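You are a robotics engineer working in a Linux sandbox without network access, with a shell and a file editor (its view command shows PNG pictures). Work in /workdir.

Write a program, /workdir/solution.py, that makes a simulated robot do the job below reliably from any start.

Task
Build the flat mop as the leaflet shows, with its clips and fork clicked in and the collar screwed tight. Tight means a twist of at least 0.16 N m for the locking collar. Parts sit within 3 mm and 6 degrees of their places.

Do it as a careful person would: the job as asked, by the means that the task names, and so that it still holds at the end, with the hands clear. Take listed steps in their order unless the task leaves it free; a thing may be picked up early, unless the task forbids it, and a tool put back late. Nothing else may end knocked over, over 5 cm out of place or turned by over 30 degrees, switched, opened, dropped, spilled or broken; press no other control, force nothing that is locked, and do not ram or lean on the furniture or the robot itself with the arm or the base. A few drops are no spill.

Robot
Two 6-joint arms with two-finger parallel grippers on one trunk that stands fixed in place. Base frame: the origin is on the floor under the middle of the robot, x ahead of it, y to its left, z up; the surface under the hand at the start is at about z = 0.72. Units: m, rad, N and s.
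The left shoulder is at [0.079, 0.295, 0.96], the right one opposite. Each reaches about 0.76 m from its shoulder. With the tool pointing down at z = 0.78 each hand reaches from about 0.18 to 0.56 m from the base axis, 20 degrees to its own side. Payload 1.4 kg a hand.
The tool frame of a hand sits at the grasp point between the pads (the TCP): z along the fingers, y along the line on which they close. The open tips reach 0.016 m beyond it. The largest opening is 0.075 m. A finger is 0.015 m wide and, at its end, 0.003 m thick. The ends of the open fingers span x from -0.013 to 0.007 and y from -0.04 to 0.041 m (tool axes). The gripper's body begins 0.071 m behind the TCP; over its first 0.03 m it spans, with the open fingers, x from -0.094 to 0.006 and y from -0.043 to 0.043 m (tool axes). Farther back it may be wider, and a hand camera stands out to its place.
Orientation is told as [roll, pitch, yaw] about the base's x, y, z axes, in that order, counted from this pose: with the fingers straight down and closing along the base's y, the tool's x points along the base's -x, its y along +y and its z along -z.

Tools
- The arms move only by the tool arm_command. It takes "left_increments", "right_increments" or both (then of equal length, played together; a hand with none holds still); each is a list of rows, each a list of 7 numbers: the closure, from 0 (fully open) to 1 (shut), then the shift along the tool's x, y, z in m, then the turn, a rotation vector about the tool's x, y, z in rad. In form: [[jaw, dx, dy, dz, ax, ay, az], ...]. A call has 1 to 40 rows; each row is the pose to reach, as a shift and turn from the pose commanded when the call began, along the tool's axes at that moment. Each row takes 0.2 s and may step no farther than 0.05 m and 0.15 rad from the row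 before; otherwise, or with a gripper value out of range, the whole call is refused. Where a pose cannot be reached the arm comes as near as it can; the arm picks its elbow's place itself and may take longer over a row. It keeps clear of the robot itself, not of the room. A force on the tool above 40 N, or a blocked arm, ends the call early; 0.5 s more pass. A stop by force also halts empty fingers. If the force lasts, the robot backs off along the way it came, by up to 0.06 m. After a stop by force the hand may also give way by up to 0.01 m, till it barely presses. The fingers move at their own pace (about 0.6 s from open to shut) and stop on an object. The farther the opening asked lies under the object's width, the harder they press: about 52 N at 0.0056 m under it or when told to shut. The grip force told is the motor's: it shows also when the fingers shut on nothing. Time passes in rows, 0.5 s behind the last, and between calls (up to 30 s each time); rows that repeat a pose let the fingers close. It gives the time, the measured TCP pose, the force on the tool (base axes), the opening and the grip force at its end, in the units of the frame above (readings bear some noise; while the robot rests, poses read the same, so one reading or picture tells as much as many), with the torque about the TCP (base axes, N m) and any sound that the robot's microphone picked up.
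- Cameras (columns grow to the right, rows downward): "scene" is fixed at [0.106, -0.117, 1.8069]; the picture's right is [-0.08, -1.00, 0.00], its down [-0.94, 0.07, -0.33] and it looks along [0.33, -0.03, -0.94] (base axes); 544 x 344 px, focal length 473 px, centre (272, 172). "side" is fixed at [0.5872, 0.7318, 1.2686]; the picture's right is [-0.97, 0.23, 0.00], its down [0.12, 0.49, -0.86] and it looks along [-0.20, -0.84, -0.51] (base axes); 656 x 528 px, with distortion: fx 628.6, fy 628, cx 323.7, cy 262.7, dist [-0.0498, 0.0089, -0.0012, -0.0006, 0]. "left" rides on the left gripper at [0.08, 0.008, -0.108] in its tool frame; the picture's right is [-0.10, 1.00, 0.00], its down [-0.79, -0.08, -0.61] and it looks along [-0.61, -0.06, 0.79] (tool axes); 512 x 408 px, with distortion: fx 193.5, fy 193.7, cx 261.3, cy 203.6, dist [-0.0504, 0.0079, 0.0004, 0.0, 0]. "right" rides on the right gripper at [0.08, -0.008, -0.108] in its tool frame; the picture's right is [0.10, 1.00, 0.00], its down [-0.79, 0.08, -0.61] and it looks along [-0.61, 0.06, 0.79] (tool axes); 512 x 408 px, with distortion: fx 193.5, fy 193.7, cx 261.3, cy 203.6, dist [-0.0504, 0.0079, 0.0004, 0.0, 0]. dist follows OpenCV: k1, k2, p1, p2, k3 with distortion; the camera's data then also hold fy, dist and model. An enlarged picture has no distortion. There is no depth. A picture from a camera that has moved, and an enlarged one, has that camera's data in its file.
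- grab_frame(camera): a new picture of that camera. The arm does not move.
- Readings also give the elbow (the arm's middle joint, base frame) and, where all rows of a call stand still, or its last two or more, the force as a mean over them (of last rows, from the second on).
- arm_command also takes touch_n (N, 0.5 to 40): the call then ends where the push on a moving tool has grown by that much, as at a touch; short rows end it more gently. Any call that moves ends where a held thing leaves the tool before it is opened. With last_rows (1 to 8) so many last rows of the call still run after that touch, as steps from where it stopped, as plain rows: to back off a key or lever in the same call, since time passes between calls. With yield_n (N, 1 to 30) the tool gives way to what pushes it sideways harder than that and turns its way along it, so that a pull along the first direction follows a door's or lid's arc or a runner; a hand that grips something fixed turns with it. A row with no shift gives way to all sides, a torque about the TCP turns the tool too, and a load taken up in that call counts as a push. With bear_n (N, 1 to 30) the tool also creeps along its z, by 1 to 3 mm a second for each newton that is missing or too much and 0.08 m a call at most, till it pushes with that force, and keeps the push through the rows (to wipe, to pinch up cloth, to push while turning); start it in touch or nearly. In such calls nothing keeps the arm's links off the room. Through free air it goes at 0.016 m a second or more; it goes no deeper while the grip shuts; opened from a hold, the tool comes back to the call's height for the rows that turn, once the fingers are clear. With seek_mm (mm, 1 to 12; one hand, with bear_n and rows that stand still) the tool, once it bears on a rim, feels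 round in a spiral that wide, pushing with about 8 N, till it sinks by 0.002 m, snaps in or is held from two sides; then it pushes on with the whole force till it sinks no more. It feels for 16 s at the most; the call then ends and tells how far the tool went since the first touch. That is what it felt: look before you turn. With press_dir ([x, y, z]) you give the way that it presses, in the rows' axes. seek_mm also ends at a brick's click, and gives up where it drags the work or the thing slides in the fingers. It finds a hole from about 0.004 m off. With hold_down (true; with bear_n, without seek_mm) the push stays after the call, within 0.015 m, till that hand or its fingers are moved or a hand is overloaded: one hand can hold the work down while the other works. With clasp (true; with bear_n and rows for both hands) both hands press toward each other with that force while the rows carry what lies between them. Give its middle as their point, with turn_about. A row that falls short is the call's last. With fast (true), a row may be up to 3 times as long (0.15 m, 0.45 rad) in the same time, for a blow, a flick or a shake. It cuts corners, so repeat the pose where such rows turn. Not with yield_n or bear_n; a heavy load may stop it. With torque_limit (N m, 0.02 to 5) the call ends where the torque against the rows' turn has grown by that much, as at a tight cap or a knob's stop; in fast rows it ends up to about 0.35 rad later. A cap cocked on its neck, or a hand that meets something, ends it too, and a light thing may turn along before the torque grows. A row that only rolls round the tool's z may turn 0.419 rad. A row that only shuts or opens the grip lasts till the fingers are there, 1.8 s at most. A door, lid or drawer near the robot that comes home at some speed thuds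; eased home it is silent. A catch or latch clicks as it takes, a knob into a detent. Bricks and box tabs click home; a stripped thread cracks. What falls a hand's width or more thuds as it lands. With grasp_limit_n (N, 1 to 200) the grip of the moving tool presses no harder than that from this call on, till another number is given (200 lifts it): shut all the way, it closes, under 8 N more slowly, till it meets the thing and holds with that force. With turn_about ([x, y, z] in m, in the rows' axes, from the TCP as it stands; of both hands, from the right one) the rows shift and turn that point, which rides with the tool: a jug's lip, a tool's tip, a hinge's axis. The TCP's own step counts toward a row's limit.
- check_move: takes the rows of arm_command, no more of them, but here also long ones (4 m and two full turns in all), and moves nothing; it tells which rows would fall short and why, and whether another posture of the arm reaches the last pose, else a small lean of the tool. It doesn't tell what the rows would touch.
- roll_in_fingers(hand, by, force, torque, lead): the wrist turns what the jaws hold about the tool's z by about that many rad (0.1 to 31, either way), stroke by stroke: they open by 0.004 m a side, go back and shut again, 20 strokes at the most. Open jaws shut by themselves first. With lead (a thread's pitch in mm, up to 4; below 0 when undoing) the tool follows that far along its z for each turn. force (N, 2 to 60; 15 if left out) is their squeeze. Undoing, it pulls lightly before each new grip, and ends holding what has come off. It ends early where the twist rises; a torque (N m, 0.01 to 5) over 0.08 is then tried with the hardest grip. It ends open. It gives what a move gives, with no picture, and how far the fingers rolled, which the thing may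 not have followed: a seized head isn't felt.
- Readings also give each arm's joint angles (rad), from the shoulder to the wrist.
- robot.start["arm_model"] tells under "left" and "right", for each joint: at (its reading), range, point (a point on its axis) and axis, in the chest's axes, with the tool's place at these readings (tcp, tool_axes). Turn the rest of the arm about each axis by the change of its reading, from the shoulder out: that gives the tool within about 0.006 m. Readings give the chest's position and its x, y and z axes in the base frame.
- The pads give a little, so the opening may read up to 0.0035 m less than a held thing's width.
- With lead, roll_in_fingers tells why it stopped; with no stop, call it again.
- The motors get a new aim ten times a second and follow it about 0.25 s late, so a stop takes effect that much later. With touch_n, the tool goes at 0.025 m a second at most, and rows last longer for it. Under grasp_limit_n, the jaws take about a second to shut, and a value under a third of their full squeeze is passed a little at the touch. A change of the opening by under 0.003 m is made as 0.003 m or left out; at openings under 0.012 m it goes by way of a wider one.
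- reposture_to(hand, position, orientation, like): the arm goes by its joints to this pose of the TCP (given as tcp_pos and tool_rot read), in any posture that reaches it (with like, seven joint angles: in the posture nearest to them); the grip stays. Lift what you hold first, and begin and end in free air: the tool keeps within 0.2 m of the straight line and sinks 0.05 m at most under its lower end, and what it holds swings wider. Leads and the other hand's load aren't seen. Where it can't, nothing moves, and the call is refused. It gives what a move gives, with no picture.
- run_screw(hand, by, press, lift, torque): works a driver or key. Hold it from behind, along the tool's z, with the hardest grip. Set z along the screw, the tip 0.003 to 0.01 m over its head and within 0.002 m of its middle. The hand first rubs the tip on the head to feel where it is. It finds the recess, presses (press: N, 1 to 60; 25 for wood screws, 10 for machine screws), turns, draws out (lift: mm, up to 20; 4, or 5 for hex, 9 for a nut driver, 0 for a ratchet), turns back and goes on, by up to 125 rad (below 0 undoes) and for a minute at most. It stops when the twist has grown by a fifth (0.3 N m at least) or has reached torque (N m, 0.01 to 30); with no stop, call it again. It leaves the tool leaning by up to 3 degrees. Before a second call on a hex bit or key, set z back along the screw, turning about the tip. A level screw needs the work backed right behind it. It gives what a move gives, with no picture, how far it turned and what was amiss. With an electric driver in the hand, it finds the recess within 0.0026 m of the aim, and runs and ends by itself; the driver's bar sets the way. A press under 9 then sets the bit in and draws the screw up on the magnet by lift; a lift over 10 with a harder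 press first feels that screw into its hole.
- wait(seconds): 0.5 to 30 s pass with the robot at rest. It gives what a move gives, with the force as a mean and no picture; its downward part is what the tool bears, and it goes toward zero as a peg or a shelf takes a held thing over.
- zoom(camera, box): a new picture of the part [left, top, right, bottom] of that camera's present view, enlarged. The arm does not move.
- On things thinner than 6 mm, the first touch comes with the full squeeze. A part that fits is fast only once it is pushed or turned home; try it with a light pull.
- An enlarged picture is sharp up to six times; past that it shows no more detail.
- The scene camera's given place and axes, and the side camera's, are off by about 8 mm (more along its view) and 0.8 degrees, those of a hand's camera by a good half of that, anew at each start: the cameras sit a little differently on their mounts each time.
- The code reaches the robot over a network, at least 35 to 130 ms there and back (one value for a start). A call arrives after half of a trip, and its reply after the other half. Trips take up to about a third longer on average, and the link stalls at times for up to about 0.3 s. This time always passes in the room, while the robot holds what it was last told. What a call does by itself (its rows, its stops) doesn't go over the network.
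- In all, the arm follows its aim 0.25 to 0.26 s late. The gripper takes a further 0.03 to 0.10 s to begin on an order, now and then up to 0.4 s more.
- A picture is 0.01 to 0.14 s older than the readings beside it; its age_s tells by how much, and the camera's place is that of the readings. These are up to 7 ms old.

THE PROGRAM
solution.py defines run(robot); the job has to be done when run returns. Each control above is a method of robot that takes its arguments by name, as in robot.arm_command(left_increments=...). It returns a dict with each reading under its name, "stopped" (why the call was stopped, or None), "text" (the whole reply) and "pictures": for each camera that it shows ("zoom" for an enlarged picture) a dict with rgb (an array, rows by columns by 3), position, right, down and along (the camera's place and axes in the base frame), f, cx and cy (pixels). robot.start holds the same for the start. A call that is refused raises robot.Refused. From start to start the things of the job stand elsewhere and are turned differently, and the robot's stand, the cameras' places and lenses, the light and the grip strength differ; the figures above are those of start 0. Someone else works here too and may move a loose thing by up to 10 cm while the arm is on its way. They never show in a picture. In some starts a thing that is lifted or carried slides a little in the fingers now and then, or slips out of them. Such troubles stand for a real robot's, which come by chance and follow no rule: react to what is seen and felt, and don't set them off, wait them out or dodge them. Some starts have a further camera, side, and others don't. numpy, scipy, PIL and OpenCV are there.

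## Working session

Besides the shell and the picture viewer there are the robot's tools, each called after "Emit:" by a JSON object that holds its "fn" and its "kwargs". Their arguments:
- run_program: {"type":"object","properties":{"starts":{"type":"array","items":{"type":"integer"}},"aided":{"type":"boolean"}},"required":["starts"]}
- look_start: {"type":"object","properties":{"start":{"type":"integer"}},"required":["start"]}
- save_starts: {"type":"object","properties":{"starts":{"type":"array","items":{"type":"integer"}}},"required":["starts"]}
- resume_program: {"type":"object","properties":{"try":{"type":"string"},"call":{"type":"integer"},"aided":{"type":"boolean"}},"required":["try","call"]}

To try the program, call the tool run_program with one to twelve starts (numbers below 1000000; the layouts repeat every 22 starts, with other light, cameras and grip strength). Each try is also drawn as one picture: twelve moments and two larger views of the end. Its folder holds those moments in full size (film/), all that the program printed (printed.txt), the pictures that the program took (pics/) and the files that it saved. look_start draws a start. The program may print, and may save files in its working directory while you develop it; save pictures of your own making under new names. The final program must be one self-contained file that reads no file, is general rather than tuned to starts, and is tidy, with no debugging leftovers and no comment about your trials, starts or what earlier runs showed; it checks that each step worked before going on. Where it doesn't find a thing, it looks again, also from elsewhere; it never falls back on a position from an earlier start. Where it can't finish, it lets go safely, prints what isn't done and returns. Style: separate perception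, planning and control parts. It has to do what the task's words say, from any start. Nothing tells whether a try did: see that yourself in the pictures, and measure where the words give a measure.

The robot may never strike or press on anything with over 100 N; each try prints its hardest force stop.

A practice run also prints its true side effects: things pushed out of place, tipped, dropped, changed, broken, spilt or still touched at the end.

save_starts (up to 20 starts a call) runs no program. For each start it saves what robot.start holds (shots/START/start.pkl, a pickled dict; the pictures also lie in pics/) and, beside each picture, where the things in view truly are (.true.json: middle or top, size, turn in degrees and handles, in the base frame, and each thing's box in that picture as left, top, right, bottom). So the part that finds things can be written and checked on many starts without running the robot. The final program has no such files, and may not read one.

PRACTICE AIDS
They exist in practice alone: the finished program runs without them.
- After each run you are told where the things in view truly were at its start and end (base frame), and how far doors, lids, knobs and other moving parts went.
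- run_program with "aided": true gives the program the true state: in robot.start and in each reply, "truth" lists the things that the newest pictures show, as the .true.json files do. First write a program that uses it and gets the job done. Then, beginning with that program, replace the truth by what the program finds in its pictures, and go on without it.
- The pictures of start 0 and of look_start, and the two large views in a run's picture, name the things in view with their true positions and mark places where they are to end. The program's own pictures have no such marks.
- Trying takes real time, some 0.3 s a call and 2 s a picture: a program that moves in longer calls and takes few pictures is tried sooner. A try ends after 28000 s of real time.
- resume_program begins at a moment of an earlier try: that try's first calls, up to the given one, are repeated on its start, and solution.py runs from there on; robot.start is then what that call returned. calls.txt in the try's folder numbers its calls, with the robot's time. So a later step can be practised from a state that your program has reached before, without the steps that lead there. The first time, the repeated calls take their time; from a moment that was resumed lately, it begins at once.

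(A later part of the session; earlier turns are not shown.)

```bash
cd /workdir; wc -l src/*; cat src/j_fitter.py
```

```text
   204 src/a_geometry.py
    62 src/b_kinematics.py
   310 src/c_models.py
   279 src/d_perception.py
    70 src/e_calibration.py
   160 src/e_search.py
   261 src/e_vision.py
   148 src/f_planning.py
   237 src/g_transfer.py
   167 src/h_control.py
   246 src/i_worker.py
   317 src/j_fitter.py
    97 src/k_screw.py
   136 src/l_main.py
  2694 total
# =============================================================================
# Control: fitting the parts
# =============================================================================

SNAPPING = CLIP, FORK
HOPS = [mm((0, 0), (1.4, 0), (-1.4, 0)), mm((0, 0), (2.8, 0), (-2.8, 0), (0, 1.3), (0, -1.3)),
        mm((1.4, 1.3), (-1.4, -1.3), (1.4, -1.3), (-1.4, 1.3))]
PIN_HOPS = [[hop] for hop in mm((0, 0), (1.1, 0), (-1.1, 0), (0, 1), (0, -1), (0, 0), (2.2, 0), (-2.2, 0))]
COLLAR_HOPS = [mm((0, 0))] * 3


@dataclass
class Fitting:
    """A part that has been let go in its seat, and whether it has been found to be home."""
    step: Step
    visit: Visit
    secured: bool = False


class Fitter(Worker):
    """Puts parts into their seats."""

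    def __init__(self, robot):
        super().__init__(robot)
        self.last = None

    def lacking(self, step, seat):
        """How far the held part still has to go to a seat's pose, by the arm's readings."""
        return (seat - self.arms[self.load.hand].tool @ self.load.pose)[:3, 3] @ seat[:3, :3] @ step.way

    def advance(self, step, seat, depth, pace=0.003):
        """Moves the held part along its way till it should have entered that deep; gives how deep it has."""
        arm, way = self.arms[self.load.hand], seat[:3, :3] @ step.way
        arm.slide(shift((self.lacking(step, seat) - step.depth + depth) * way) @ arm.tool, pace)
        return step.depth - self.lacking(step, seat)

    def line_up(self, step, visit, tolerance=0.55 * MM):
        """Brings the held part by sight to just before its seat; gives the seat's pose and the approach."""
        arm, before, seat = self.arms[visit.hand], shift(-(step.depth + HOVER) * step.way), visit.pose
        tip = step.way * (step.kind.hull.corners @ step.way).max()
        way = seat[:3, :3] @ step.way
        target = shift(-6 * MM * way) @ seat @ before @ inv(self.load.pose)
        self.go(arm.hand, shift(-0.008 * way) @ target)
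        approach, planned = Approach(arm, target, way), self.load.gripped
        for attempt in range(5):
            approach.settle(target, 0.45 * MM if attempt else np.inf, apply(self.load.pose, tip))
            close_up = self.check_load(also=[apply(seat @ before, tip) + 0.012 * way])
            plate = sight_plate(self.cameras, self.world, arm.hand, 0 if attempt else 0.01, [close_up], self.load)
            part = arm.tool @ self.load.pose
            seat = step.kind.twin_near(plate @ visit.station.seat, part)
            target = seat @ before @ inv(self.load.pose)
            miss = apply(inv(seat @ before) @ part, tip) - tip
            aside, lean = np.linalg.norm(np.cross(miss, step.way)), np.linalg.norm(gap(part, seat)[3:])
            note("line", attempt, miss * 1000, gap(part, seat)[3:] / DEG)
            home = step.kind.twin_near(self.world.plate @ visit.station.seat, part) @ inv(self.load.pose)
            if self.load.gripped is not planned and not self.space(arm.hand).admits(home, self.load.width):
                raise Trouble(f"the {step.kind.name} has slid too far in the fingers")
            if aside < tolerance * (1 + attempt / 4) and lean < 1.5 * DEG and abs(miss @ step.way) < 2 * MM:
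                break
        return seat, approach

    def line_up_collar(self, step, visit):
        """Brings the collar over the tube, whose top it would hide from there and is so seen from beside it."""
        arm, before = self.arms[visit.hand], shift((step.depth + HOVER) * Z)
        top = apply(self.world.plate @ TUBE_SEAT, TUBE_LENGTH * Z)
        look = beside(self.space(arm.hand), visit.pose @ before @ inv(self.load.pose), self.load, top)
        self.go(arm.hand, shift(0.01 * Z) @ look)
        approach = Approach(arm, look, -Z)
        approach.settle(look)
        view = self.check_load(also=[top - 0.04 * Z, *around(top, 0.015)])
        plate = self.world.plate
        with suppress(Trouble):
            plate = sight_plate(self.cameras, self.world, arm.hand, 0.01, (), self.load)
        view.camera = self.cameras.pose(arm.hand)
        tube = sight_tube(view, plate @ TUBE_SEAT, Thing(COLLAR, arm.tool @ self.load.pose).solids)
        seat = COLLAR.twin_near(tube @ inv(TUBE_SEAT) @ COLLAR_SEAT, visit.pose)
        target = seat @ before @ inv(self.load.pose)
        arm.slide(shift(0.008 * Z) @ target)
        approach.settle(target, 0.5 * MM)
        return seat, approach

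    def probe(self, step, seat, depth=12 * MM):
        """Tries the held part in the opening that it stands before; gives the seat's pose if it goes in that deep."""
        arm, entered = self.arms[self.load.hand], self.advance(step, seat, depth)
        note("IN", step.kind.name, "entered", entered * 1000, "of", depth * 1000, arm.push)
        if entered < depth - 5 * MM:
            arm.exert(4 * seat[:3, :3] @ step.way, apply(arm.tool, PADS))
            entered = step.depth - self.lacking(step, seat)
            note("  nudged", entered * 1000, arm.push)
        return seat if entered > depth - 6.5 * MM else None

    def centre_collar(self, seat, tolerance):
        """Moves the collar aside till the tube's knob, seen through it, is in its middle."""
        arm, height = self.arms[self.load.hand], apply(seat @ inv(COLLAR_SEAT) @ TUBE_SEAT, TUBE_LENGTH * Z)[2]
        for _ in range(4):
            view = self.check_load()
            lip = apply(arm.tool @ self.load.pose, COLLAR_LIP * Z)
            knob = sight_knob(view, np.r_[lip[:2], height])
            note("  knob", None if knob is None else (knob - lip) * 1000)
            if knob is None or np.linalg.norm((knob - lip)[:2]) < tolerance:
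                return
            arm.slide(shift((knob - lip) * (1, 1, 0)) @ arm.tool)

    def probe_collar(self, step, seat):
        """Lowers the collar over the knob and then over the tube's shoulder, on which its lip may land."""
        for depth in mm(14, 28):
            if self.probe(step, seat, depth) is None:
                return None
            self.centre_collar(seat, 1.2 * MM)
        for _ in range(4):
            self.advance(step, seat, 37 * MM)
            self.centre_collar(seat, 0.6 * MM)
            if self.probe(step, seat, 53 * MM) is not None:
                return seat
            self.arms[self.load.hand].relax()
        return None

    def probe_pin(self, step, seat):
        """Steers the pin through one hole after the other. The light plate gives way if it sticks, so this goes by sight."""
        arm, lag = self.arms[self.load.hand], 0.0
        on_plate = min(step.seats, key=lambda T: np.linalg.norm(gap(self.world.plate @ T, seat)))
        at_mouth = shift((self.lacking(step, seat) - step.depth) * step.way) @ inv(seat) @ arm.tool
        for depth in mm(6, 12, 20, 29, 35, 40, 45):
            arm.slide(seat @ shift((depth - lag) * step.way) @ at_mouth, 0.003)
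            self.world.calibration.loosen_plate(3 * MM)
            with suppress(Trouble):
                seat = sight_plate(self.cameras, self.world, arm.hand, 0.012, (), self.load) @ on_plate
            before, lag = lag, depth - step.depth + self.lacking(step, seat)
            note("IN pin", depth * 1000, "lag", lag * 1000, arm.push @ seat[:3, :3], gap(np.eye(4), inv(seat) @ arm.tool @ self.load.pose) * np.r_[[1000] * 3, [1 / DEG] * 3])
            if lag > max(4.2 * MM, before + 2.5 * MM):
                return None
        return seat

    def enter(self, step, visit):
        """Feels for the opening: a part that lands on the rim is lifted and tried a little aside. Gives the seat."""
        arm = self.arms[visit.hand]
        probe = {PIN: self.probe_pin, COLLAR: self.probe_collar}.get(step.kind, self.probe)
        for hops in {PIN: PIN_HOPS, COLLAR: COLLAR_HOPS}.get(step.kind, HOPS):
            seat, approach = (self.line_up_collar if step.kind is COLLAR else self.line_up)(step, visit)
            start = arm.tool
            sideways = np.c_[unit(np.cross(start[:3, 1], approach.way)), start[:3, 1]]
            for hop in hops:
                if hop.any():
                    note("hop", hop * 1000)
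                    approach.settle(shift(sideways @ hop) @ start, 0.5 * MM)
                with arm.way_back():
                    entered = probe(step, seat)
                if entered is not None:
                    return entered
                arm.relax()
                arm.slide(shift(-0.004 * approach.way) @ start, 0.004)
            self.world.calibration.loosen_plate(2 * MM)
        raise Trouble(f"the {step.kind.name} does not go in")

    def lower_socket(self, step, seat):
        """Lowers the socket to the fork's floor, past the low walls on which it may land."""
        arm = self.arms[self.load.hand]
        start, lacks = arm.tool, []
        for aside in mm(0, 2.5, -2.5, 4.5, -4.5, 0):
            if lacks:
                arm.slide(shift(aside * seat[:3, 1]) @ start, 0.003)
            self.advance(step, seat, step.depth + 2 * MM)
            arm.exert(-5 * Z, apply(arm.tool, PADS))
            lacks.append(self.lacking(step, seat))
            note("LACK", aside * 1000, lacks[-1] * 1000, arm.push)
            arm.relax()
            if lacks[-1] < max(2.3 * MM, lacks[0] - 3.5 * MM):
                break

    def bear(self, arm, point, forces):
        """Presses down harder and harder till there is a click."""
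        for force in forces:
            if self.link.latched or not arm.exert(-force * Z, apply(arm.tool, point)):
                break
            note("PRESS", force, apply(arm.tool, point) * 1000, arm.push, self.link.latched)
        arm.relax()

    def press(self, step, seat, short=0.0):
        """Pushes on a part that lies that far short of its seat, with the fingertips or by a pinch; gives the hand."""
        visit = plan_press(self.world, step, seat)
        arm, on_plate = self.arms[visit.hand], inv(self.world.plate) @ visit.tool
        way = visit.pose[:3, :3] @ step.way
        self.park(other_hand(arm.hand))
        arm.open_to(visit.grasp.width)
        self.go(arm.hand, shift(0.025 * Z - (short + 0.015) * way) @ visit.tool)
        approach = Approach(arm, visit.tool, way)
        approach.settle(shift(0.012 * Z - (short + 0.013) * way) @ visit.tool)
        tool = sight_plate(self.cameras, self.world, arm.hand, 0.01) @ on_plate
        approach.settle(shift(-(short + 0.012) * way) @ tool, 1 * MM)
        with arm.way_back(visit.grasp.width):
            arm.slide(shift(4 * MM * way) @ tool, 0.003)
            note("pushed", gap(tool, arm.tool)[:3] * 1000, arm.push)
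            if step.kind is SOCKET:
                arm.open_to(0)
            if step.kind is not PIN:
                self.bear(arm, FINGER_REACH * Z, (8, 16, 22, 28, 34))
            if step.kind is SOCKET:
                arm.open_to(visit.grasp.width)
        arm.slide(shift(-0.025 * way) @ arm.tool, 0.008)
        return arm.hand

    def push_in(self, step, seat):
        """Takes the held part from the opening to the end of its way."""
        arm, way = self.arms[self.load.hand], seat[:3, :3] @ step.way
        if step.kind is SOCKET:
            return self.lower_socket(step, seat)
        if self.lacking(step, seat) > 2 * MM:
            self.advance(step, seat, *((step.depth - 0.02, 0.005) if step.kind is COLLAR else (step.depth + 2 * MM,)))
        note("LACK", self.lacking(step, seat) * 1000, arm.push)
        if step.kind in SNAPPING:
            return self.bear(arm, PADS, (9, 14, 18, 22))
        arm.exert((2 if step.kind is PIN else 5) * way, apply(arm.tool, PADS))
        note("LACK", self.lacking(step, seat) * 1000, arm.push, self.link.latched)
        arm.relax()

    def insert(self, step, visit):
        """Takes the held part to its seat, pushes it in and lets it go."""
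        arm = self.arms[visit.hand]
        if step.kind in SNAPPING:
            self.link.latched = False
        seat = self.enter(step, visit)
        try:
            self.push_in(step, seat)
        except Trouble as trouble:
            print(f"While the {step.kind.name} went in, {trouble}.")
            arm.relax()
        self.world.built.append((step.kind, visit.station.seat))
        self.last = Fitting(step, visit)
        self.let_go()

    def inspect(self, step, seat, hand=None, looks=3):
        """A fitted part's pose in its seat's frame, as a hand sees it from where it is or from elsewhere; or None."""
        world = self.world
        middle = apply(world.plate @ seat, step.kind.middle)
        across = (world.plate @ seat)[:3, :3] @ step.way * (step.kind is PIN)
        for _ in range(looks):
            if not hand or abs(unit(middle - self.cameras.pose(hand)[:3, 3]) @ across) > ACROSS:
                hand = self.look_at(middle, (0.16, 0.2, 0.25, 0.3, 0.36, 0.45), across=across)
            world.calibration.loosen_plate(3 * MM)
            plate = sight_plate(self.cameras, world, hand, 0.02)
            corners = apply(plate @ seat, step.kind.hull.corners)
            view = self.cameras.look(hand, np.vstack([around(corner, 0.012) for corner in corners]))
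            others = [Thing(kind, plate @ at) for kind, at in [(PLATE, np.eye(4))] + world.built if at is not seat]
            blockers = [solid for thing in others + world.loose + [world.stand] for solid in thing.solids]
            fit = sight_seated(view, step, plate @ seat, blockers)
            _seated(view, step, plate @ seat, fit, blockers)
            if fit.score > 0.35:
                return inv(plate @ seat) @ fit.pose
            hand = None
        return None

    def square_pin(self, visit):
        """Pinches the pin's head once more, which turns it flat."""
        arm, tool = self.arms[visit.hand], visit.station.seat @ visit.grasp.tool
        self.park(other_hand(arm.hand))
        arm.open_to(visit.grasp.width + FINGER_GAP)
        hover = self.world.plate @ tool @ shift(-0.03 * Z)
        self.go(arm.hand, hover)
        approach = Approach(arm, hover, hover[:3, 2])
        approach.settle(hover)
        tool = sight_plate(self.cameras, self.world, arm.hand, 0.01) @ tool
        approach.settle(tool @ shift(-0.012 * Z), 0.6 * MM)
        with arm.way_back(visit.grasp.width + FINGER_GAP):
            arm.slide(tool, 0.004)
            arm.open_to(0)
            arm.open_to(visit.grasp.width + FINGER_GAP * 0.8)
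        arm.slide(arm.tool @ shift(-STAND_OFF * Z), 0.008)

    def finish(self, fitting, off):
        """Gives a part that lies so in its seat what it still needs; gives the hand that did it, or None."""
        step, visit = fitting.step, fitting.visit
        short = -off[:3, 3] @ step.way
        if step.kind in SNAPPING and not self.link.latched:
            return self.press(step, visit.station.seat, max(short, 0))
        if step.kind is PIN and (short > 1.8 * MM or abs(wrap(rotvec(off[:3, :3])[0], np.pi / 2)) > 4 * DEG):
            if short > 1.8 * MM:
                self.press(step, visit.station.seat, short)
            self.square_pin(visit)
            return visit.hand
        return None

    def secure(self, hand=None):
        """Sees to it that the part fitted last is home. One that can't be got there counts as loose again."""
        world, fitting = self.world, self.last
        step, seat = fitting.step, fitting.visit.station.seat
        for attempt in range(4):
            clicked = step.kind in SNAPPING and self.link.latched
            off = self.inspect(step, seat, hand, 1 if clicked else 3)
            helper = off is not None and attempt < 3 and self.finish(fitting, off)
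            if not helper:
                break
            hand = helper
        no_socket = step.kind is PIN and self.inspect(STEP_OF[SOCKET], SOCKET_SEAT, hand) is None
        fitting.secured = not no_socket and (clicked or off is not None and -off[:3, 3] @ step.way < step.slack)
        if fitting.secured:
            return self.refasten() if step.kind in (SOCKET, PIN, TUBE) else None
        self.unfit(step, off)
        if no_socket:
            self.unfit(STEP_OF[SOCKET], None)
        if off is None:
            raise Trouble(f"the {step.kind.name} is not in its seat")
        if no_socket:
            self.pick(plan_pick(world, None, world.loose[-1]), world.loose[-1])
            raise Trouble("the socket has fallen out of the fork")

    def unfit(self, step, off):
        """Counts the part fitted last as loose again; off is its pose in its seat's frame, if that is known."""
        self.last, T = None, self.world.plate @ self.world.built.pop()[1]
        if off is not None:
            out = -(step.depth + off[:3, 3] @ step.way + 0.01) * T[:3, :3] @ step.way
            self.world.loose.append(Thing(step.kind, T @ off, out=out))

    def refasten(self):
        """If the fork has been heard to come loose, presses it back in through the socket."""
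        for _ in range(2):
            if not self.link.latched:
                self.press(STEP_OF[SOCKET], SOCKET_SEAT)
```

```bash
cd /workdir; cat src/h_control.py
```

```text
# =============================================================================
# Control: the arms
# =============================================================================

ROW_SHIFT, ROW_TURN, MOST_ROWS, MOST_CALLS = 0.04, 0.11, 40, 20


def eased(count):
    """Shares of a way for that many rows, the first and last ones shorter."""
    steps = np.minimum(np.minimum(np.arange(count), np.arange(count)[::-1]) + 1.0, 2)
    return np.cumsum(steps) / steps.sum()


def joint_rows(hand, start, goal, pace=1.0):
    shares = np.linspace(0, 1, 41)
    T = forward(hand, start + np.outer(shares, goal - start))
    turns = Rotation.from_matrix(T[1:, :3, :3] @ T[:-1, :3, :3].transpose(0, 2, 1)).magnitude()
    effort = np.maximum(np.linalg.norm(np.diff(T[:, :3, 3], axis=0), axis=1) / ROW_SHIFT, turns / ROW_TURN) / pace
    effort = np.r_[0, np.cumsum(effort + 1e-9)]
    shares = np.interp(eased(int(effort[-1]) + 2) * effort[-1], effort, shares)
    return list(forward(hand, start + np.outer(shares, goal - start)))


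class Arm:
    """One soft arm. It is told true poses, which its calibration turns into those of its readings.

    Its aim is the pose last commanded. Its lead is how far the joints' aims had to be ahead of them, against
    weight and friction, at the last stop in free air.
    """

    def __init__(self, link, hand, calibration):
        self.link, self.hand, self.calibration = link, hand, calibration
        self.closure, self.aim, self.lead = 1 - self.width / WIDEST, self.reading, np.zeros(6)

    def read(self, name):
        return np.array(self.link.readings[f"{self.hand}_{name}"], float)

    @property
    def reading(self):
        return pose(Rotation.from_euler("xyz", self.read("tool_rot")).as_matrix() @ TOOL_DOWN, self.read("tcp_pos"))

    @property
    def tool(self):
        return self.calibration.tool(self.hand, self.reading)

    @property
    def joints(self):
        return inverse(self.hand, self.tool)[0]

    @property
    def width(self):
        return float(self.read("gripper_width"))

    @property
    def push(self):
        """The force that the tool exerts."""
        return -self.read("wrist_force")

    def posture(self, tool=None):
        """The joint readings, now or when the tool has this pose."""
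        return (inverse(self.hand, self.reading) if tool is None else self.calibration.posture(self.hand, tool))[0]

    def play(self, aims, may_stop=False):
        """Runs through the aims in as many calls as they need; tells whether nothing stopped the arm."""
        for _ in range(MOST_CALLS):
            steps = inv(self.aim) @ np.array(aims[:MOST_ROWS])
            turns = Rotation.from_matrix(steps[:, :3, :3]).as_rotvec()
            count = np.argmax(np.r_[np.linalg.norm(turns, axis=1), np.inf] > 2)
            rows = np.c_[np.full(len(steps), np.clip(self.closure, 0, 1)), steps[:, :3, 3], turns][:count]
            reply = self.link.call("arm_command", **{f"{self.hand}_increments": rows.tolist()})
            self.aim, aims = aims[count - 1], aims[count:]
            if reply["stopped"] or "out of reach" in reply["text"]:
                self.aim = self.reading
                aims = aims and joint_rows(self.hand, self.posture(), inverse(self.hand, aims[0])[0]) + aims[1:]
            if reply["stopped"] and not may_stop:
                raise Trouble(f"the {self.hand} arm {reply['stopped']}")
            if reply["stopped"] or not aims:
                return not reply["stopped"]
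        raise Trouble(f"the {self.hand} arm does not get there")

    def follow(self, postures, pace=1.0, may_stop=False):
        postures = [inverse(self.hand, self.aim)[0], *postures]
        aims = [T for a, b in zip(postures, postures[1:]) for T in joint_rows(self.hand, a, b, pace)]
        return self.play(aims + aims[-1:] * 2, may_stop)

    def travel(self, route):
        self.follow([np.clip(self.posture(T), JOINT_LOW + 0.02, JOINT_HIGH - 0.02) for T in forward(self.hand, route[1:])])

    def slide(self, tool, step=0.012):
        """Goes straight to a pose, keeping the lead that the joints' aims have now."""
        start, q = self.tool, self.posture()
        lead, way = inverse(self.hand, self.aim)[0] - q, gap(start, tool)
        count = int(max(np.linalg.norm(way[:3]) / step, np.linalg.norm(way[3:]) / (0.6 * ROW_TURN),
                        np.abs(self.posture(tool) - q).max() / (8 * step))) + 1
        aims = [forward(self.hand, self.posture(nudge(start, way * (k + 1) / count)) + lead) for k in range(count)]
        self.play(aims + aims[-1:] * 2)

    def exert(self, force, point):
        """Leans on what the hand touches so as to exert about this force at a point; tells whether the arm could."""
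        q = self.posture()
        return self.follow([q + self.lead + give(self.hand, q, point, force)], 0.3, may_stop=True)

    def relax(self):
        self.follow([self.posture() + self.lead], 0.4)

    def open_to(self, width):
        self.closure = 1 - min(width, WIDEST) / WIDEST
        self.play([self.aim])

    @contextmanager
    def way_back(self, width=None):
        """If the work within fails, the hand goes back to where it is now, first opening to the width if one is given."""
        start = self.tool
        try:
            yield
        except Trouble:
            self.relax()
            if width:
                self.open_to(width)
            self.slide(start, 0.006)
            raise


class Approach:
    """Stops of an arm near one pose, each with a run-up in which every joint moves as it will along the way.

    So play and friction act alike at each stop, and what the aim must lead by is learnt from the earlier ones.
    """

    def __init__(self, arm, tool, way):
        back = arm.posture(shift(-0.012 * unit(way)) @ tool) - arm.posture(tool)
        self.arm, self.way, self.leads = arm, unit(way), []
        self.run_up = np.where(back < -0.002, -1, 1) * np.clip(np.abs(back), 0.018, 0.07)

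    def settle(self, tool, tolerance=np.inf, point=PADS):
        """Comes to the pose, again and again till a point of the tool is that near its line."""
        arm, goal = self.arm, self.arm.posture(tool)
        for attempt in range(6):
            aim = goal + (np.mean(self.leads[-4:], axis=0) if self.leads else 0)
            arm.follow([aim + self.run_up, aim + self.run_up, aim], 0.5)
            self.leads.append(aim - arm.posture())
            miss = apply(arm.tool, point) - apply(tool, point)
            note("   settle", miss * 1000)
            if np.hypot(np.linalg.norm(np.cross(miss, self.way)), miss @ self.way / 4) < tolerance * (1 + attempt / 4):
                break
            if attempt > 1 and np.linalg.norm(miss) > 6 * MM:
                raise Trouble(f"something holds up the {arm.hand} hand")
        arm.lead = np.mean(self.leads[-2:], axis=0)
        note("   lead", arm.lead * 1000, "run", np.sign(self.run_up), "q", goal, (arm.aim - arm.reading)[:3, 3] * 1000)


class Link:
    """The connection to the robot, with its newest readings and whether the last catch heard took or gave way."""

    def __init__(self, robot):
        self.robot, self.readings, self.latched = robot, robot.start, False

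    def call(self, name, **arguments):
        try:
            reply = getattr(self.robot, name)(**arguments)
        except self.robot.Refused as refusal:
            raise Trouble(f"{name} was refused: {refusal}") from refusal
        for sound in re.findall("snap|click|pop", " ".join(re.findall("heard: (.*)", reply["text"]))):
            self.latched = sound != "pop"
        if "left_tcp_pos" in reply:
            self.readings = reply
        return reply
```

```bash
cd /workdir; cat src/i_worker.py src/k_screw.py src/l_main.py
```

```text
# =============================================================================
# Control: looking around, taking and putting down
# =============================================================================

class Worker:
    """Moves the arms among the things on the table and keeps the world up to date."""

    def __init__(self, robot):
        self.link, calibration = Link(robot), Calibration()
        self.arms = {hand: Arm(self.link, hand, calibration) for hand in HANDS}
        self.cameras, self.world = Cameras(self.link, self.arms), World(calibration)
        self.load = None
        self.unknown, self.mistaken = [], []
        self.looked_from = {hand: [parked(hand)] for hand in HANDS}

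    def space(self, hand):
        return Space(hand, self.world.calibration, self.world.obstacles() + self.unknown, self.arms[other_hand(hand)].joints)

    def cargo(self, hand):
        return self.load.cloud if self.load and self.load.hand == hand else None

    def travel(self, hand, joints):
        arm, space = self.arms[hand], self.space(hand)
        for margin in mm(22, 13, 7):
            route = space.route(arm.joints, joints, arm.width, self.cargo(hand), margin)
            if route is not None:
                return arm.travel(route)
        raise Trouble(f"the {hand} arm finds no free way")

    def park(self, *hands):
        for hand in hands:
            if joint_distance(self.arms[hand].joints, parked(hand)) > 0.03:
                self.travel(hand, parked(hand))

    @contextmanager
    def overlooking(self, hand):
        """Turns a parked hand's camera to the middle of the table for a while."""
        self.travel(hand, parked(hand, 0.3))
        yield
        self.park(hand)

    def go(self, hand, tool):
        self.park(other_hand(hand))
        self.travel(hand, inverse(hand, tool)[0])

    def free_hands(self, point):
        """The hands that hold nothing, the one nearer to a point first."""
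        return sorted((hand for hand in HANDS if self.cargo(hand) is None), key=lambda hand: np.linalg.norm(point - ARM_BASE[hand]))

    def look_at(self, target, distances, hands=None, across=0 * Z):
        """Brings a hand's camera to a target, from a posture unlike the last ones; gives the hand."""
        for direction, hand in itertools.product((across, 0 * Z), hands or self.free_hands(target)):
            self.park(other_hand(hand))
            choices = viewpoints(self.space(hand), target, distances, self.arms[hand].width, direction)
            if choices:
                earlier = self.looked_from[hand]
                earlier.append(max(choices, key=lambda q: min(np.linalg.norm(q - other) for other in earlier[-4:])))
                self.travel(hand, earlier[-1])
                return hand
        raise Trouble("no hand gets a view of the place")

    @contextmanager
    def keeping_high(self):
        """Keeps the arms above the parts, while it is not known where they lie."""
        self.unknown = [box((0.15, -1, 0), (1, 1, TABLE_Z + 0.085))]
        if self.world.stand:
            self.unknown.append(drum(((0.04, 0), (0.04, 0.23)), self.world.stand.pose, 12))
        try:
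            yield
        finally:
            self.unknown = []

    def wake(self):
        """Parks the arms over whatever lies below them, and fits the cameras and the arms to the scene."""
        world, cameras = self.world, self.cameras
        for hand, arm in self.arms.items():
            self.unknown = [box((0.3, -1, 0), (1, 1, min(arm.tool[2, 3] - 0.03, 0.99)))]
            world.wall = min(-0.62, arm.tool[1, 3] - 0.1)
            if arm.width < WIDEST - 2 * MM:
                arm.open_to(WIDEST)
            self.park(hand)
        wide = cameras.balance("scene")
        world.calibration.loosen_plate(0, find_plate(cameras, wide))
        seen, mounted = world.plate, {}
        for hand in HANDS:
            with self.overlooking(hand), suppress(Trouble):
                cameras.balance(hand)
                mounted[hand] = cameras.fit_mount(hand)
                sight_plate(cameras, world, hand, 0.05)
        wide.camera = cameras.mounts["scene"] = shift((world.plate - seen)[:3, 3]) @ cameras.mounts["scene"]
        views = cameras.tiles("scene") + [cameras.look("right")]
        world.leaflet = find_leaflet([wide, views[-1]], world.plate)
        world.stand = next(iter(search(STAND, views, world.built_things(), 1, doubt=6)), None)
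        world.wall = right_edge(bare_table(views))
        with self.keeping_high():
            for hand, count in itertools.product(HANDS[::-1], range(4)):
                with suppress(Trouble):
                    self.look_at(world.plate[:3, 3], (0.25, 0.3, 0.36, 0.43, 0.5), [hand])
                    mounted[hand] = mounted[hand] or cameras.fit_mount(hand)
                    sight_plate(cameras, world, hand, 0.03 if count < 2 else 0.012)
            self.park(*HANDS)

    def outlooks(self):
        """Sets of views of the table: from the scene camera first, then from the hands at more and more places."""
        cameras = self.cameras
        views = cameras.tiles("scene")
        self.world.bare = bare_table(views + [cameras.look("right")])
        yield views
        for hand in HANDS[::-1]:
            with self.overlooking(hand):
                views = cameras.tiles(hand)
            yield views
        for y, x in itertools.product((-0.42, -0.12, 0.18), (0.35, 0.6)):
            with suppress(Trouble):
                with self.keeping_high():
                    hand = self.look_at(np.array([x, y, TABLE_Z]), (0.3, 0.36, 0.43, 0.5))
                yield [cameras.look(hand, table_patch((x - 0.16, x + 0.16), (y - 0.18, y + 0.18)))]

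    def relocate_plate(self):
        """Finds the plate anew with the scene camera, whose place is then corrected by a hand's view of it."""
        world, cameras = self.world, self.cameras
        seen = PLATE.twin_near(find_plate(cameras, cameras.look("scene")), world.plate)
        world.calibration.loosen_plate(0.02, seen)
        for hand in self.free_hands(seen[:3, 3]):
            with self.overlooking(hand), suppress(Trouble):
                sight_plate(cameras, world, hand, 0.03)
                break
        correction = nudge(shift(seen[:3, 3]), gap(seen, world.plate) * (1, 1, 1, 0, 0, 1)) @ shift(-seen[:3, 3])
        cameras.mounts["scene"] = correction @ cameras.mounts["scene"]

    def survey(self, kinds, rests=1):
        """Finds the plate, the stand and the loose parts of these kinds, in the first so many of their rests."""
        world = self.world
        self.park(*HANDS)
        world.loose = []
        self.relocate_plate()
        found = {kind: [] for kind in (STAND, TUBE, CLIP, COLLAR, PIN, FORK, SOCKET) if kind in kinds or kind is STAND}
        for views in self.outlooks():
            known = world.built_things() + [world.leaflet] * bool(world.leaflet)
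            for kind in found:
                count = max(kinds.count(kind), 1)
                if kind is TUBE and found[STAND]:
                    found[TUBE] = find_tube(views, found[STAND][0], known, rests != 1)
                elif sum(thing.score > GOOD for thing in found[kind]) < count:
                    found[kind] = search(kind, views, known, count, rests, found=found[kind], mistaken=self.mistaken)
                known += [thing for thing in found[kind][:count] if thing.score > FAINT]
            world.stand = next((thing for thing in known if thing.kind is STAND), world.stand)
            world.loose = [thing for thing in known if thing.kind in kinds and thing in found[thing.kind]]
            if found[STAND] and sum(thing.score > GOOD for thing in world.loose) == len(kinds):
                break
        world.wall = min([world.wall] + [thing.hull.low[1] - 0.04 for thing in world.fixtures() + world.loose
                                         if thing.score > GOOD and thing.kind is not LEAFLET])

    def examine(self, thing, across=0 * Z):
        """Measures a loose thing's pose from nearby; gives the view."""
        hand = self.look_at(thing.middle, (0.17, 0.21, 0.26, 0.32, 0.4), across=across)
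        return self.measure(thing, hand, 0.025)

    def orient(self, socket):
        """Finds which way an upright socket's cross hole runs, which shows only from the side."""
        evidence, blockers = 0.0, self.world.blockers(socket)
        for _ in range(5):
            view = self.examine(socket, across=Z)
            evidence += hole_shown(socket.pose, view, blockers) - hole_shown(socket.pose @ QUARTER_TURN, view, blockers)
            note("HOLE", evidence, np.abs(unit(apply(inv(socket.pose), view.eye))))
            if abs(evidence) > 1.2:
                break
        if evidence < 0:
            socket.pose = socket.pose @ QUARTER_TURN

    def measure(self, thing, hand, radius):
        try:
            seen, view = sight_thing(self.cameras, self.world, hand, thing, radius)
        except Trouble:
            self.mistaken.append(thing)
            raise
        thing.pose = thing.kind.twin_near(seen, thing.pose)
        return view

    def pick(self, visit, thing):
        """Takes a part as a visit says, after a close look at it; tells whether it lay as the visit supposed."""
        arm, planned = self.arms[visit.hand], thing.pose
        self.park(other_hand(arm.hand))
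        arm.open_to(visit.grasp.width + FINGER_GAP)
        hover = visit.tool @ shift(-STAND_OFF * Z)
        self.go(arm.hand, hover)
        approach = Approach(arm, hover, hover[:3, 2])
        approach.settle(hover)
        self.measure(thing, arm.hand, 0.02)
        tool = thing.pose @ inv(planned) @ visit.tool
        change = gap(visit.tool, tool)
        if np.linalg.norm(change[:3]) > 10 * MM or np.linalg.norm(change[3:]) > 6 * DEG:
            return False
        approach.settle(tool @ shift(-STAND_OFF * Z), 1 * MM)
        with arm.way_back(visit.grasp.width + FINGER_GAP):
            for back, allowed in mm((30, 9), (10, 7), (0, 5.5)):
                arm.slide(tool @ shift(-back * Z), 0.006)
                note("pick miss", gap(tool @ shift(-back * Z), arm.tool)[:3] * 1000)
                if np.linalg.norm(gap(arm.tool, tool @ shift(-back * Z))[:3]) > allowed:
                    raise Trouble(f"the fingers met something on the way to the {thing.kind.name}")
            off = gap(shift(PADS), inv(arm.tool) @ tool @ shift(PADS)) * (1, 0, 1, 0, 1, 0)
            arm.open_to(0)
            if abs(arm.width + 1.5 * MM - visit.grasp.width) > 5 * MM:
                raise Trouble(f"the fingers missed the {thing.kind.name}")
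        self.world.loose.remove(thing)
        in_hand = nudge(shift(PADS), off) @ shift(-PADS) @ inv(visit.grasp.tool)
        self.load = Load(arm.hand, thing.kind, visit.grasp.width, thing.pose, in_hand, in_hand)
        arm.slide(shift(visit.station.out) @ arm.tool, 0.008)
        self.check_load()
        return True

    def holds(self):
        return self.load is not None and abs(self.arms[self.load.hand].width + 1.5 * MM - self.load.width) < 8 * MM

    def check_load(self, also=()):
        """Measures how the part sits in the fingers; gives the view, which also holds the further points."""
        load, arm = self.load, self.arms[self.load.hand]
        if not self.holds():
            raise Trouble(f"the {load.kind.name} has slipped out of the fingers")
        corners = apply(arm.tool @ load.pose, load.kind.hull.corners)
        view = self.cameras.look(load.hand, np.vstack([around(point, 0.012) for point in (*corners, *also)]))
        self.load = sight_load(view, arm.tool, load, self.world.blockers())
        return view

    def let_go(self):
        """Opens the fingers and draws them back."""
        load, self.load = self.load, None
        arm = self.arms[load.hand]
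        arm.open_to(load.width + FINGER_GAP * 0.8)
        arm.slide(arm.tool @ shift(-STAND_OFF * Z), 0.008)

    def put_down(self, visit):
        """Sets the held part down at a station on the way, and looks where it has come to lie."""
        arm = self.arms[visit.hand]
        self.go(arm.hand, shift(visit.station.out) @ visit.tool)
        with suppress(Trouble):
            self.check_load()
        tool = visit.pose @ inv(self.load.pose)
        Approach(arm, tool, -Z).settle(shift(0.01 * Z) @ tool, 2 * MM)
        arm.slide(shift(-3 * MM * Z) @ tool, 0.002)
        note("down", gap(tool, arm.tool)[:3] * 1000, arm.push)
        arm.relax()
        thing = Thing(self.load.kind, self.load.kind.twin_near(visit.station.pose, visit.pose))
        self.let_go()
        self.world.loose.append(thing)
        self.measure(thing, arm.hand, 0.01)
# =============================================================================
# Control: screwing the collar tight
# =============================================================================

SCREW_PRESS, MOST_TURNS = 5.0, 6
USUAL_FRICTION, TWIST_RISING, TWIST_AIM = 0.1, 0.09, 0.225


class Screwing:
    """Strokes of one hand round the tube. The first is made in the air, to learn what the aims must lead by.

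    The torque read during the free strokes is the joints' friction; what comes on top of it is the collar's twist.
    """

    def __init__(self, worker):
        self.worker, self.world = worker, worker.world
        self.collar = COLLAR_SEAT @ shift(5 * MM * Z)
        hand, self.orbit = plan_orbit(self.world, self.world.plate @ self.collar)
        self.arm, self.leads, self.friction = worker.arms[hand], [], []
        self.approach = None

    def sight(self):
        """The tool's poses along the stroke, after a look at the plate."""
        self.world.calibration.loosen_plate(2 * MM)
        return sight_plate(self.worker.cameras, self.world, self.arm.hand, 0.01) @ self.collar @ self.orbit

    def rehearse(self):
        arm, tools = self.arm, self.world.plate @ self.collar @ self.orbit
        self.worker.park(other_hand(arm.hand))
        arm.open_to(COLLAR_WIDTH + FINGER_GAP + 8 * MM)
        self.worker.go(arm.hand, tools[0] @ shift(-0.04 * Z))
        tools = self.sight()
        arm.slide(tools[0], 0.006)
        self.approach = Approach(arm, tools[0], tools[1, :3, 3] - tools[0, :3, 3])
        self.approach.settle(tools[0], 1 * MM)
        self.leads = [self.approach.leads[-1]]
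        for tool in tools[1:]:
            aim = arm.posture(tool) + np.mean(self.leads[-2:], axis=0)
            arm.play([forward(arm.hand, aim)] * 3)
            self.leads.append(aim - arm.posture())
        sight_plate(self.worker.cameras, self.world, arm.hand, 0.01)
        self.turn_back(tools)

    def turn_back(self, tools):
        self.arm.follow([self.arm.posture(tool) for tool in (*tools[::-4], tools[0])])

    def stroke(self):
        """Grips the collar, turns it as far as the hand can and lets it go; tells whether it has got tight."""
        arm, link, tools = self.arm, self.worker.link, self.sight()
        self.approach.settle(tools[0], 0.8 * MM)
        centre, marks = apply(tools[0], PADS), np.arange(len(tools))
        aims = np.array([q + lead + give(arm.hand, q, centre, -SCREW_PRESS * Z)
                         for q, lead in zip(map(arm.posture, tools), self.leads)])
        friction = np.mean(self.friction or [np.full(len(marks), USUAL_FRICTION)], axis=0)
        friction = np.convolve(np.pad(friction, 2, "edge"), np.ones(5) / 5, "valid")
        torques, twists, at = [], [0.0], 0.0
        try:
            arm.open_to(0)
            if abs(arm.width + 1.5 * MM - COLLAR_WIDTH) > 3 * MM:
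                raise Trouble("the fingers missed the collar")
            self.refasten()
            arm.follow([aims[0]], 0.3)
            latched = link.latched
            while at < marks[-1] - 0.01 and np.mean(twists[-3:]) < TWIST_AIM and link.latched >= latched:
                at = min(at + (1 / 3 if max(twists[-2:]) > TWIST_RISING or at < 0.9 else 1), marks[-1])
                arm.play([forward(arm.hand, [np.interp(at, marks, column) for column in aims.T])] * 4)
                arm.lead = self.leads[round(at)]
                lever = np.cross(arm.tool[:3, 3] - centre, arm.read("wrist_force"))
                torques.append((at, arm.read("torque")[2] + lever[2]))
                twists.append(torques[-1][1] - np.interp(at, marks, friction))
                _turned(self, at, torques[-1][1], twists[-1], centre)
            tight = np.mean(twists[-3:]) >= TWIST_AIM or link.latched < latched and max(twists[-3:]) > 2 * TWIST_RISING
            self.refasten()
        finally:
            arm.relax()
            arm.open_to(COLLAR_WIDTH + FINGER_GAP)
        if not self.friction or max(np.convolve(twists, np.ones(3) / 3)) < TWIST_RISING:
            self.friction.append(np.interp(marks, *np.transpose(torques)))
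        self.turn_back(tools[:int(at) + 1])
        return tight

    def refasten(self):
        """If the fork has been heard to come loose, presses it back in through the gripped collar."""
        if not self.worker.link.latched:
            self.arm.relax()
            self.worker.bear(self.arm, PADS, (8, 14, 18, 22))

    def run(self):
        """Turns the collar till it is tight."""
        self.rehearse()
        try:
            for _ in range(int(MOST_TURNS * 60 / (len(self.orbit) - 1)) + 1):
                if self.stroke():
                    return
            raise Trouble("the collar does not get tight")
        finally:
            self.arm.slide(self.arm.tool @ shift(-0.045 * Z), 0.006)
def note(*a): pass
# =============================================================================
# Control: the whole job
# =============================================================================

MOST_TROUBLES = 10


class Builder(Fitter):
    """Works through the leaflet's steps, and takes up again what went wrong."""

    def __init__(self, robot):
        super().__init__(robot)
        self.awake = self.tight = self.done = False

    def missing(self):
        """The kinds of the parts that should lie loose."""
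        kinds = [step.kind for step in STEPS[len(self.world.built):]]
        if self.load:
            kinds.remove(self.load.kind)
        return kinds

    @staticmethod
    def purpose(step, kind, T):
        """The step, if a part that lies so is to be taken for it. A socket that has fallen is first stood up."""
        return step if kind is step.kind and (kind is not SOCKET or T[2, 2] > 0.9) else None

    def choose(self, step):
        """The visit that takes the next part for a step, or else one that is in its way; and that part."""
        world = self.world
        things = sorted((thing for thing in world.loose if thing.kind is step.kind), key=lambda thing: -thing.score)
        if not things:
            raise Trouble(f"no {step.kind.name} is in sight")
        if self.purpose(step, SOCKET, things[0].pose):
            self.orient(things[0])
        for closely, thing in itertools.product((False, True), things):
            if closely:
                self.examine(thing)
            with suppress(Trouble):
                return plan_pick(world, self.purpose(step, thing.kind, thing.pose), thing), thing
        other = plan_clearing(world, self.purpose(step, things[0].kind, things[0].pose), things[0])
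        return plan_pick(world, None, other), other

    def bring(self, step):
        """Brings a part to its seat, with as many new grips as that needs."""
        for _ in range(12):
            if self.load is None and not self.pick(*self.choose(step)):
                continue
            visit = plan_place(self.world, self.purpose(step, self.load.kind, self.load.lay), self.load)
            if visit.station.seat is not None:
                checkpoint(self, "holding")
                self.insert(step, visit)
                return self.secure(visit.hand)
            self.put_down(visit)
        raise Trouble(f"the {step.kind.name} does not get to its seat")

    def proceed(self):
        """Does the next thing that is due."""
        if not self.awake:
            self.wake()
            self.awake = True
            self.survey(self.missing())
        elif self.last and not self.last.secured:
            self.secure()
        elif len(self.world.built) < len(STEPS):
            checkpoint(self, f"step {len(self.world.built)}")
            self.bring(STEPS[len(self.world.built)])
        elif not self.tight:
            checkpoint(self, "screw")
            Screwing(self).run()
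            self.tight = True
        else:
            self.review()
            self.park(*HANDS)
            self.done = True
            if not self.link.latched:
                print("Not done: click the fork in")

    def review(self):
        """Makes sure by sight that the collar has gone down its thread."""
        off = self.inspect(STEP_OF[COLLAR], COLLAR_SEAT)
        if off is None or off[2, 3] > 3.5 * MM:
            self.tight = False
            raise Trouble("the collar is not down")

    def recover(self):
        """Looks at everything anew. A part that gives trouble twice is put down, to be taken afresh.

        If that is the pin, the socket may be at fault and is fitted anew.
        """
        if not self.holds():
            self.load = None
        if not self.awake:
            return
        self.survey(self.missing(), None)
        if self.last and self.last.step.kind is SOCKET:
            self.last.secured = False
        if self.load:
            self.load.troubles += 1
            kind = self.load.kind
            if self.load.troubles > 1 and kind is not TUBE:
                self.put_down(plan_place(self.world, None, self.load))
                if kind is PIN and self.world.built[-1][0] is SOCKET:
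                    self.unfit(STEP_OF[SOCKET], np.eye(4))

    def build(self):
        troubles, troubled = [], False
        while not self.done:
            try:
                if troubled:
                    self.recover()
                troubled = False
                self.proceed()
            except Trouble as trouble:
                print(f"Trouble: {trouble}.")
                note("TROUBLE", trouble)
                checkpoint(self, "trouble")
                troubled = True
                troubles.append(len(self.world.built))
                if troubles.count(troubles[-1]) >= MOST_TROUBLES:
                    return self.give_up()

    def give_up(self):
        """Puts down what a hand holds, parks the arms and tells what is not done."""
        if self.holds():
            with suppress(Trouble):
                self.put_down(plan_place(self.world, None, self.load))
        for hand in HANDS:
            with suppress(Trouble):
                self.park(hand)
        left = [f"fit the {step.kind.name}" for step in STEPS[len(self.world.built):]]
        print("Not done:", ", ".join(left + ["tighten the collar"]))


def run(robot):
    Builder(robot).build()
```

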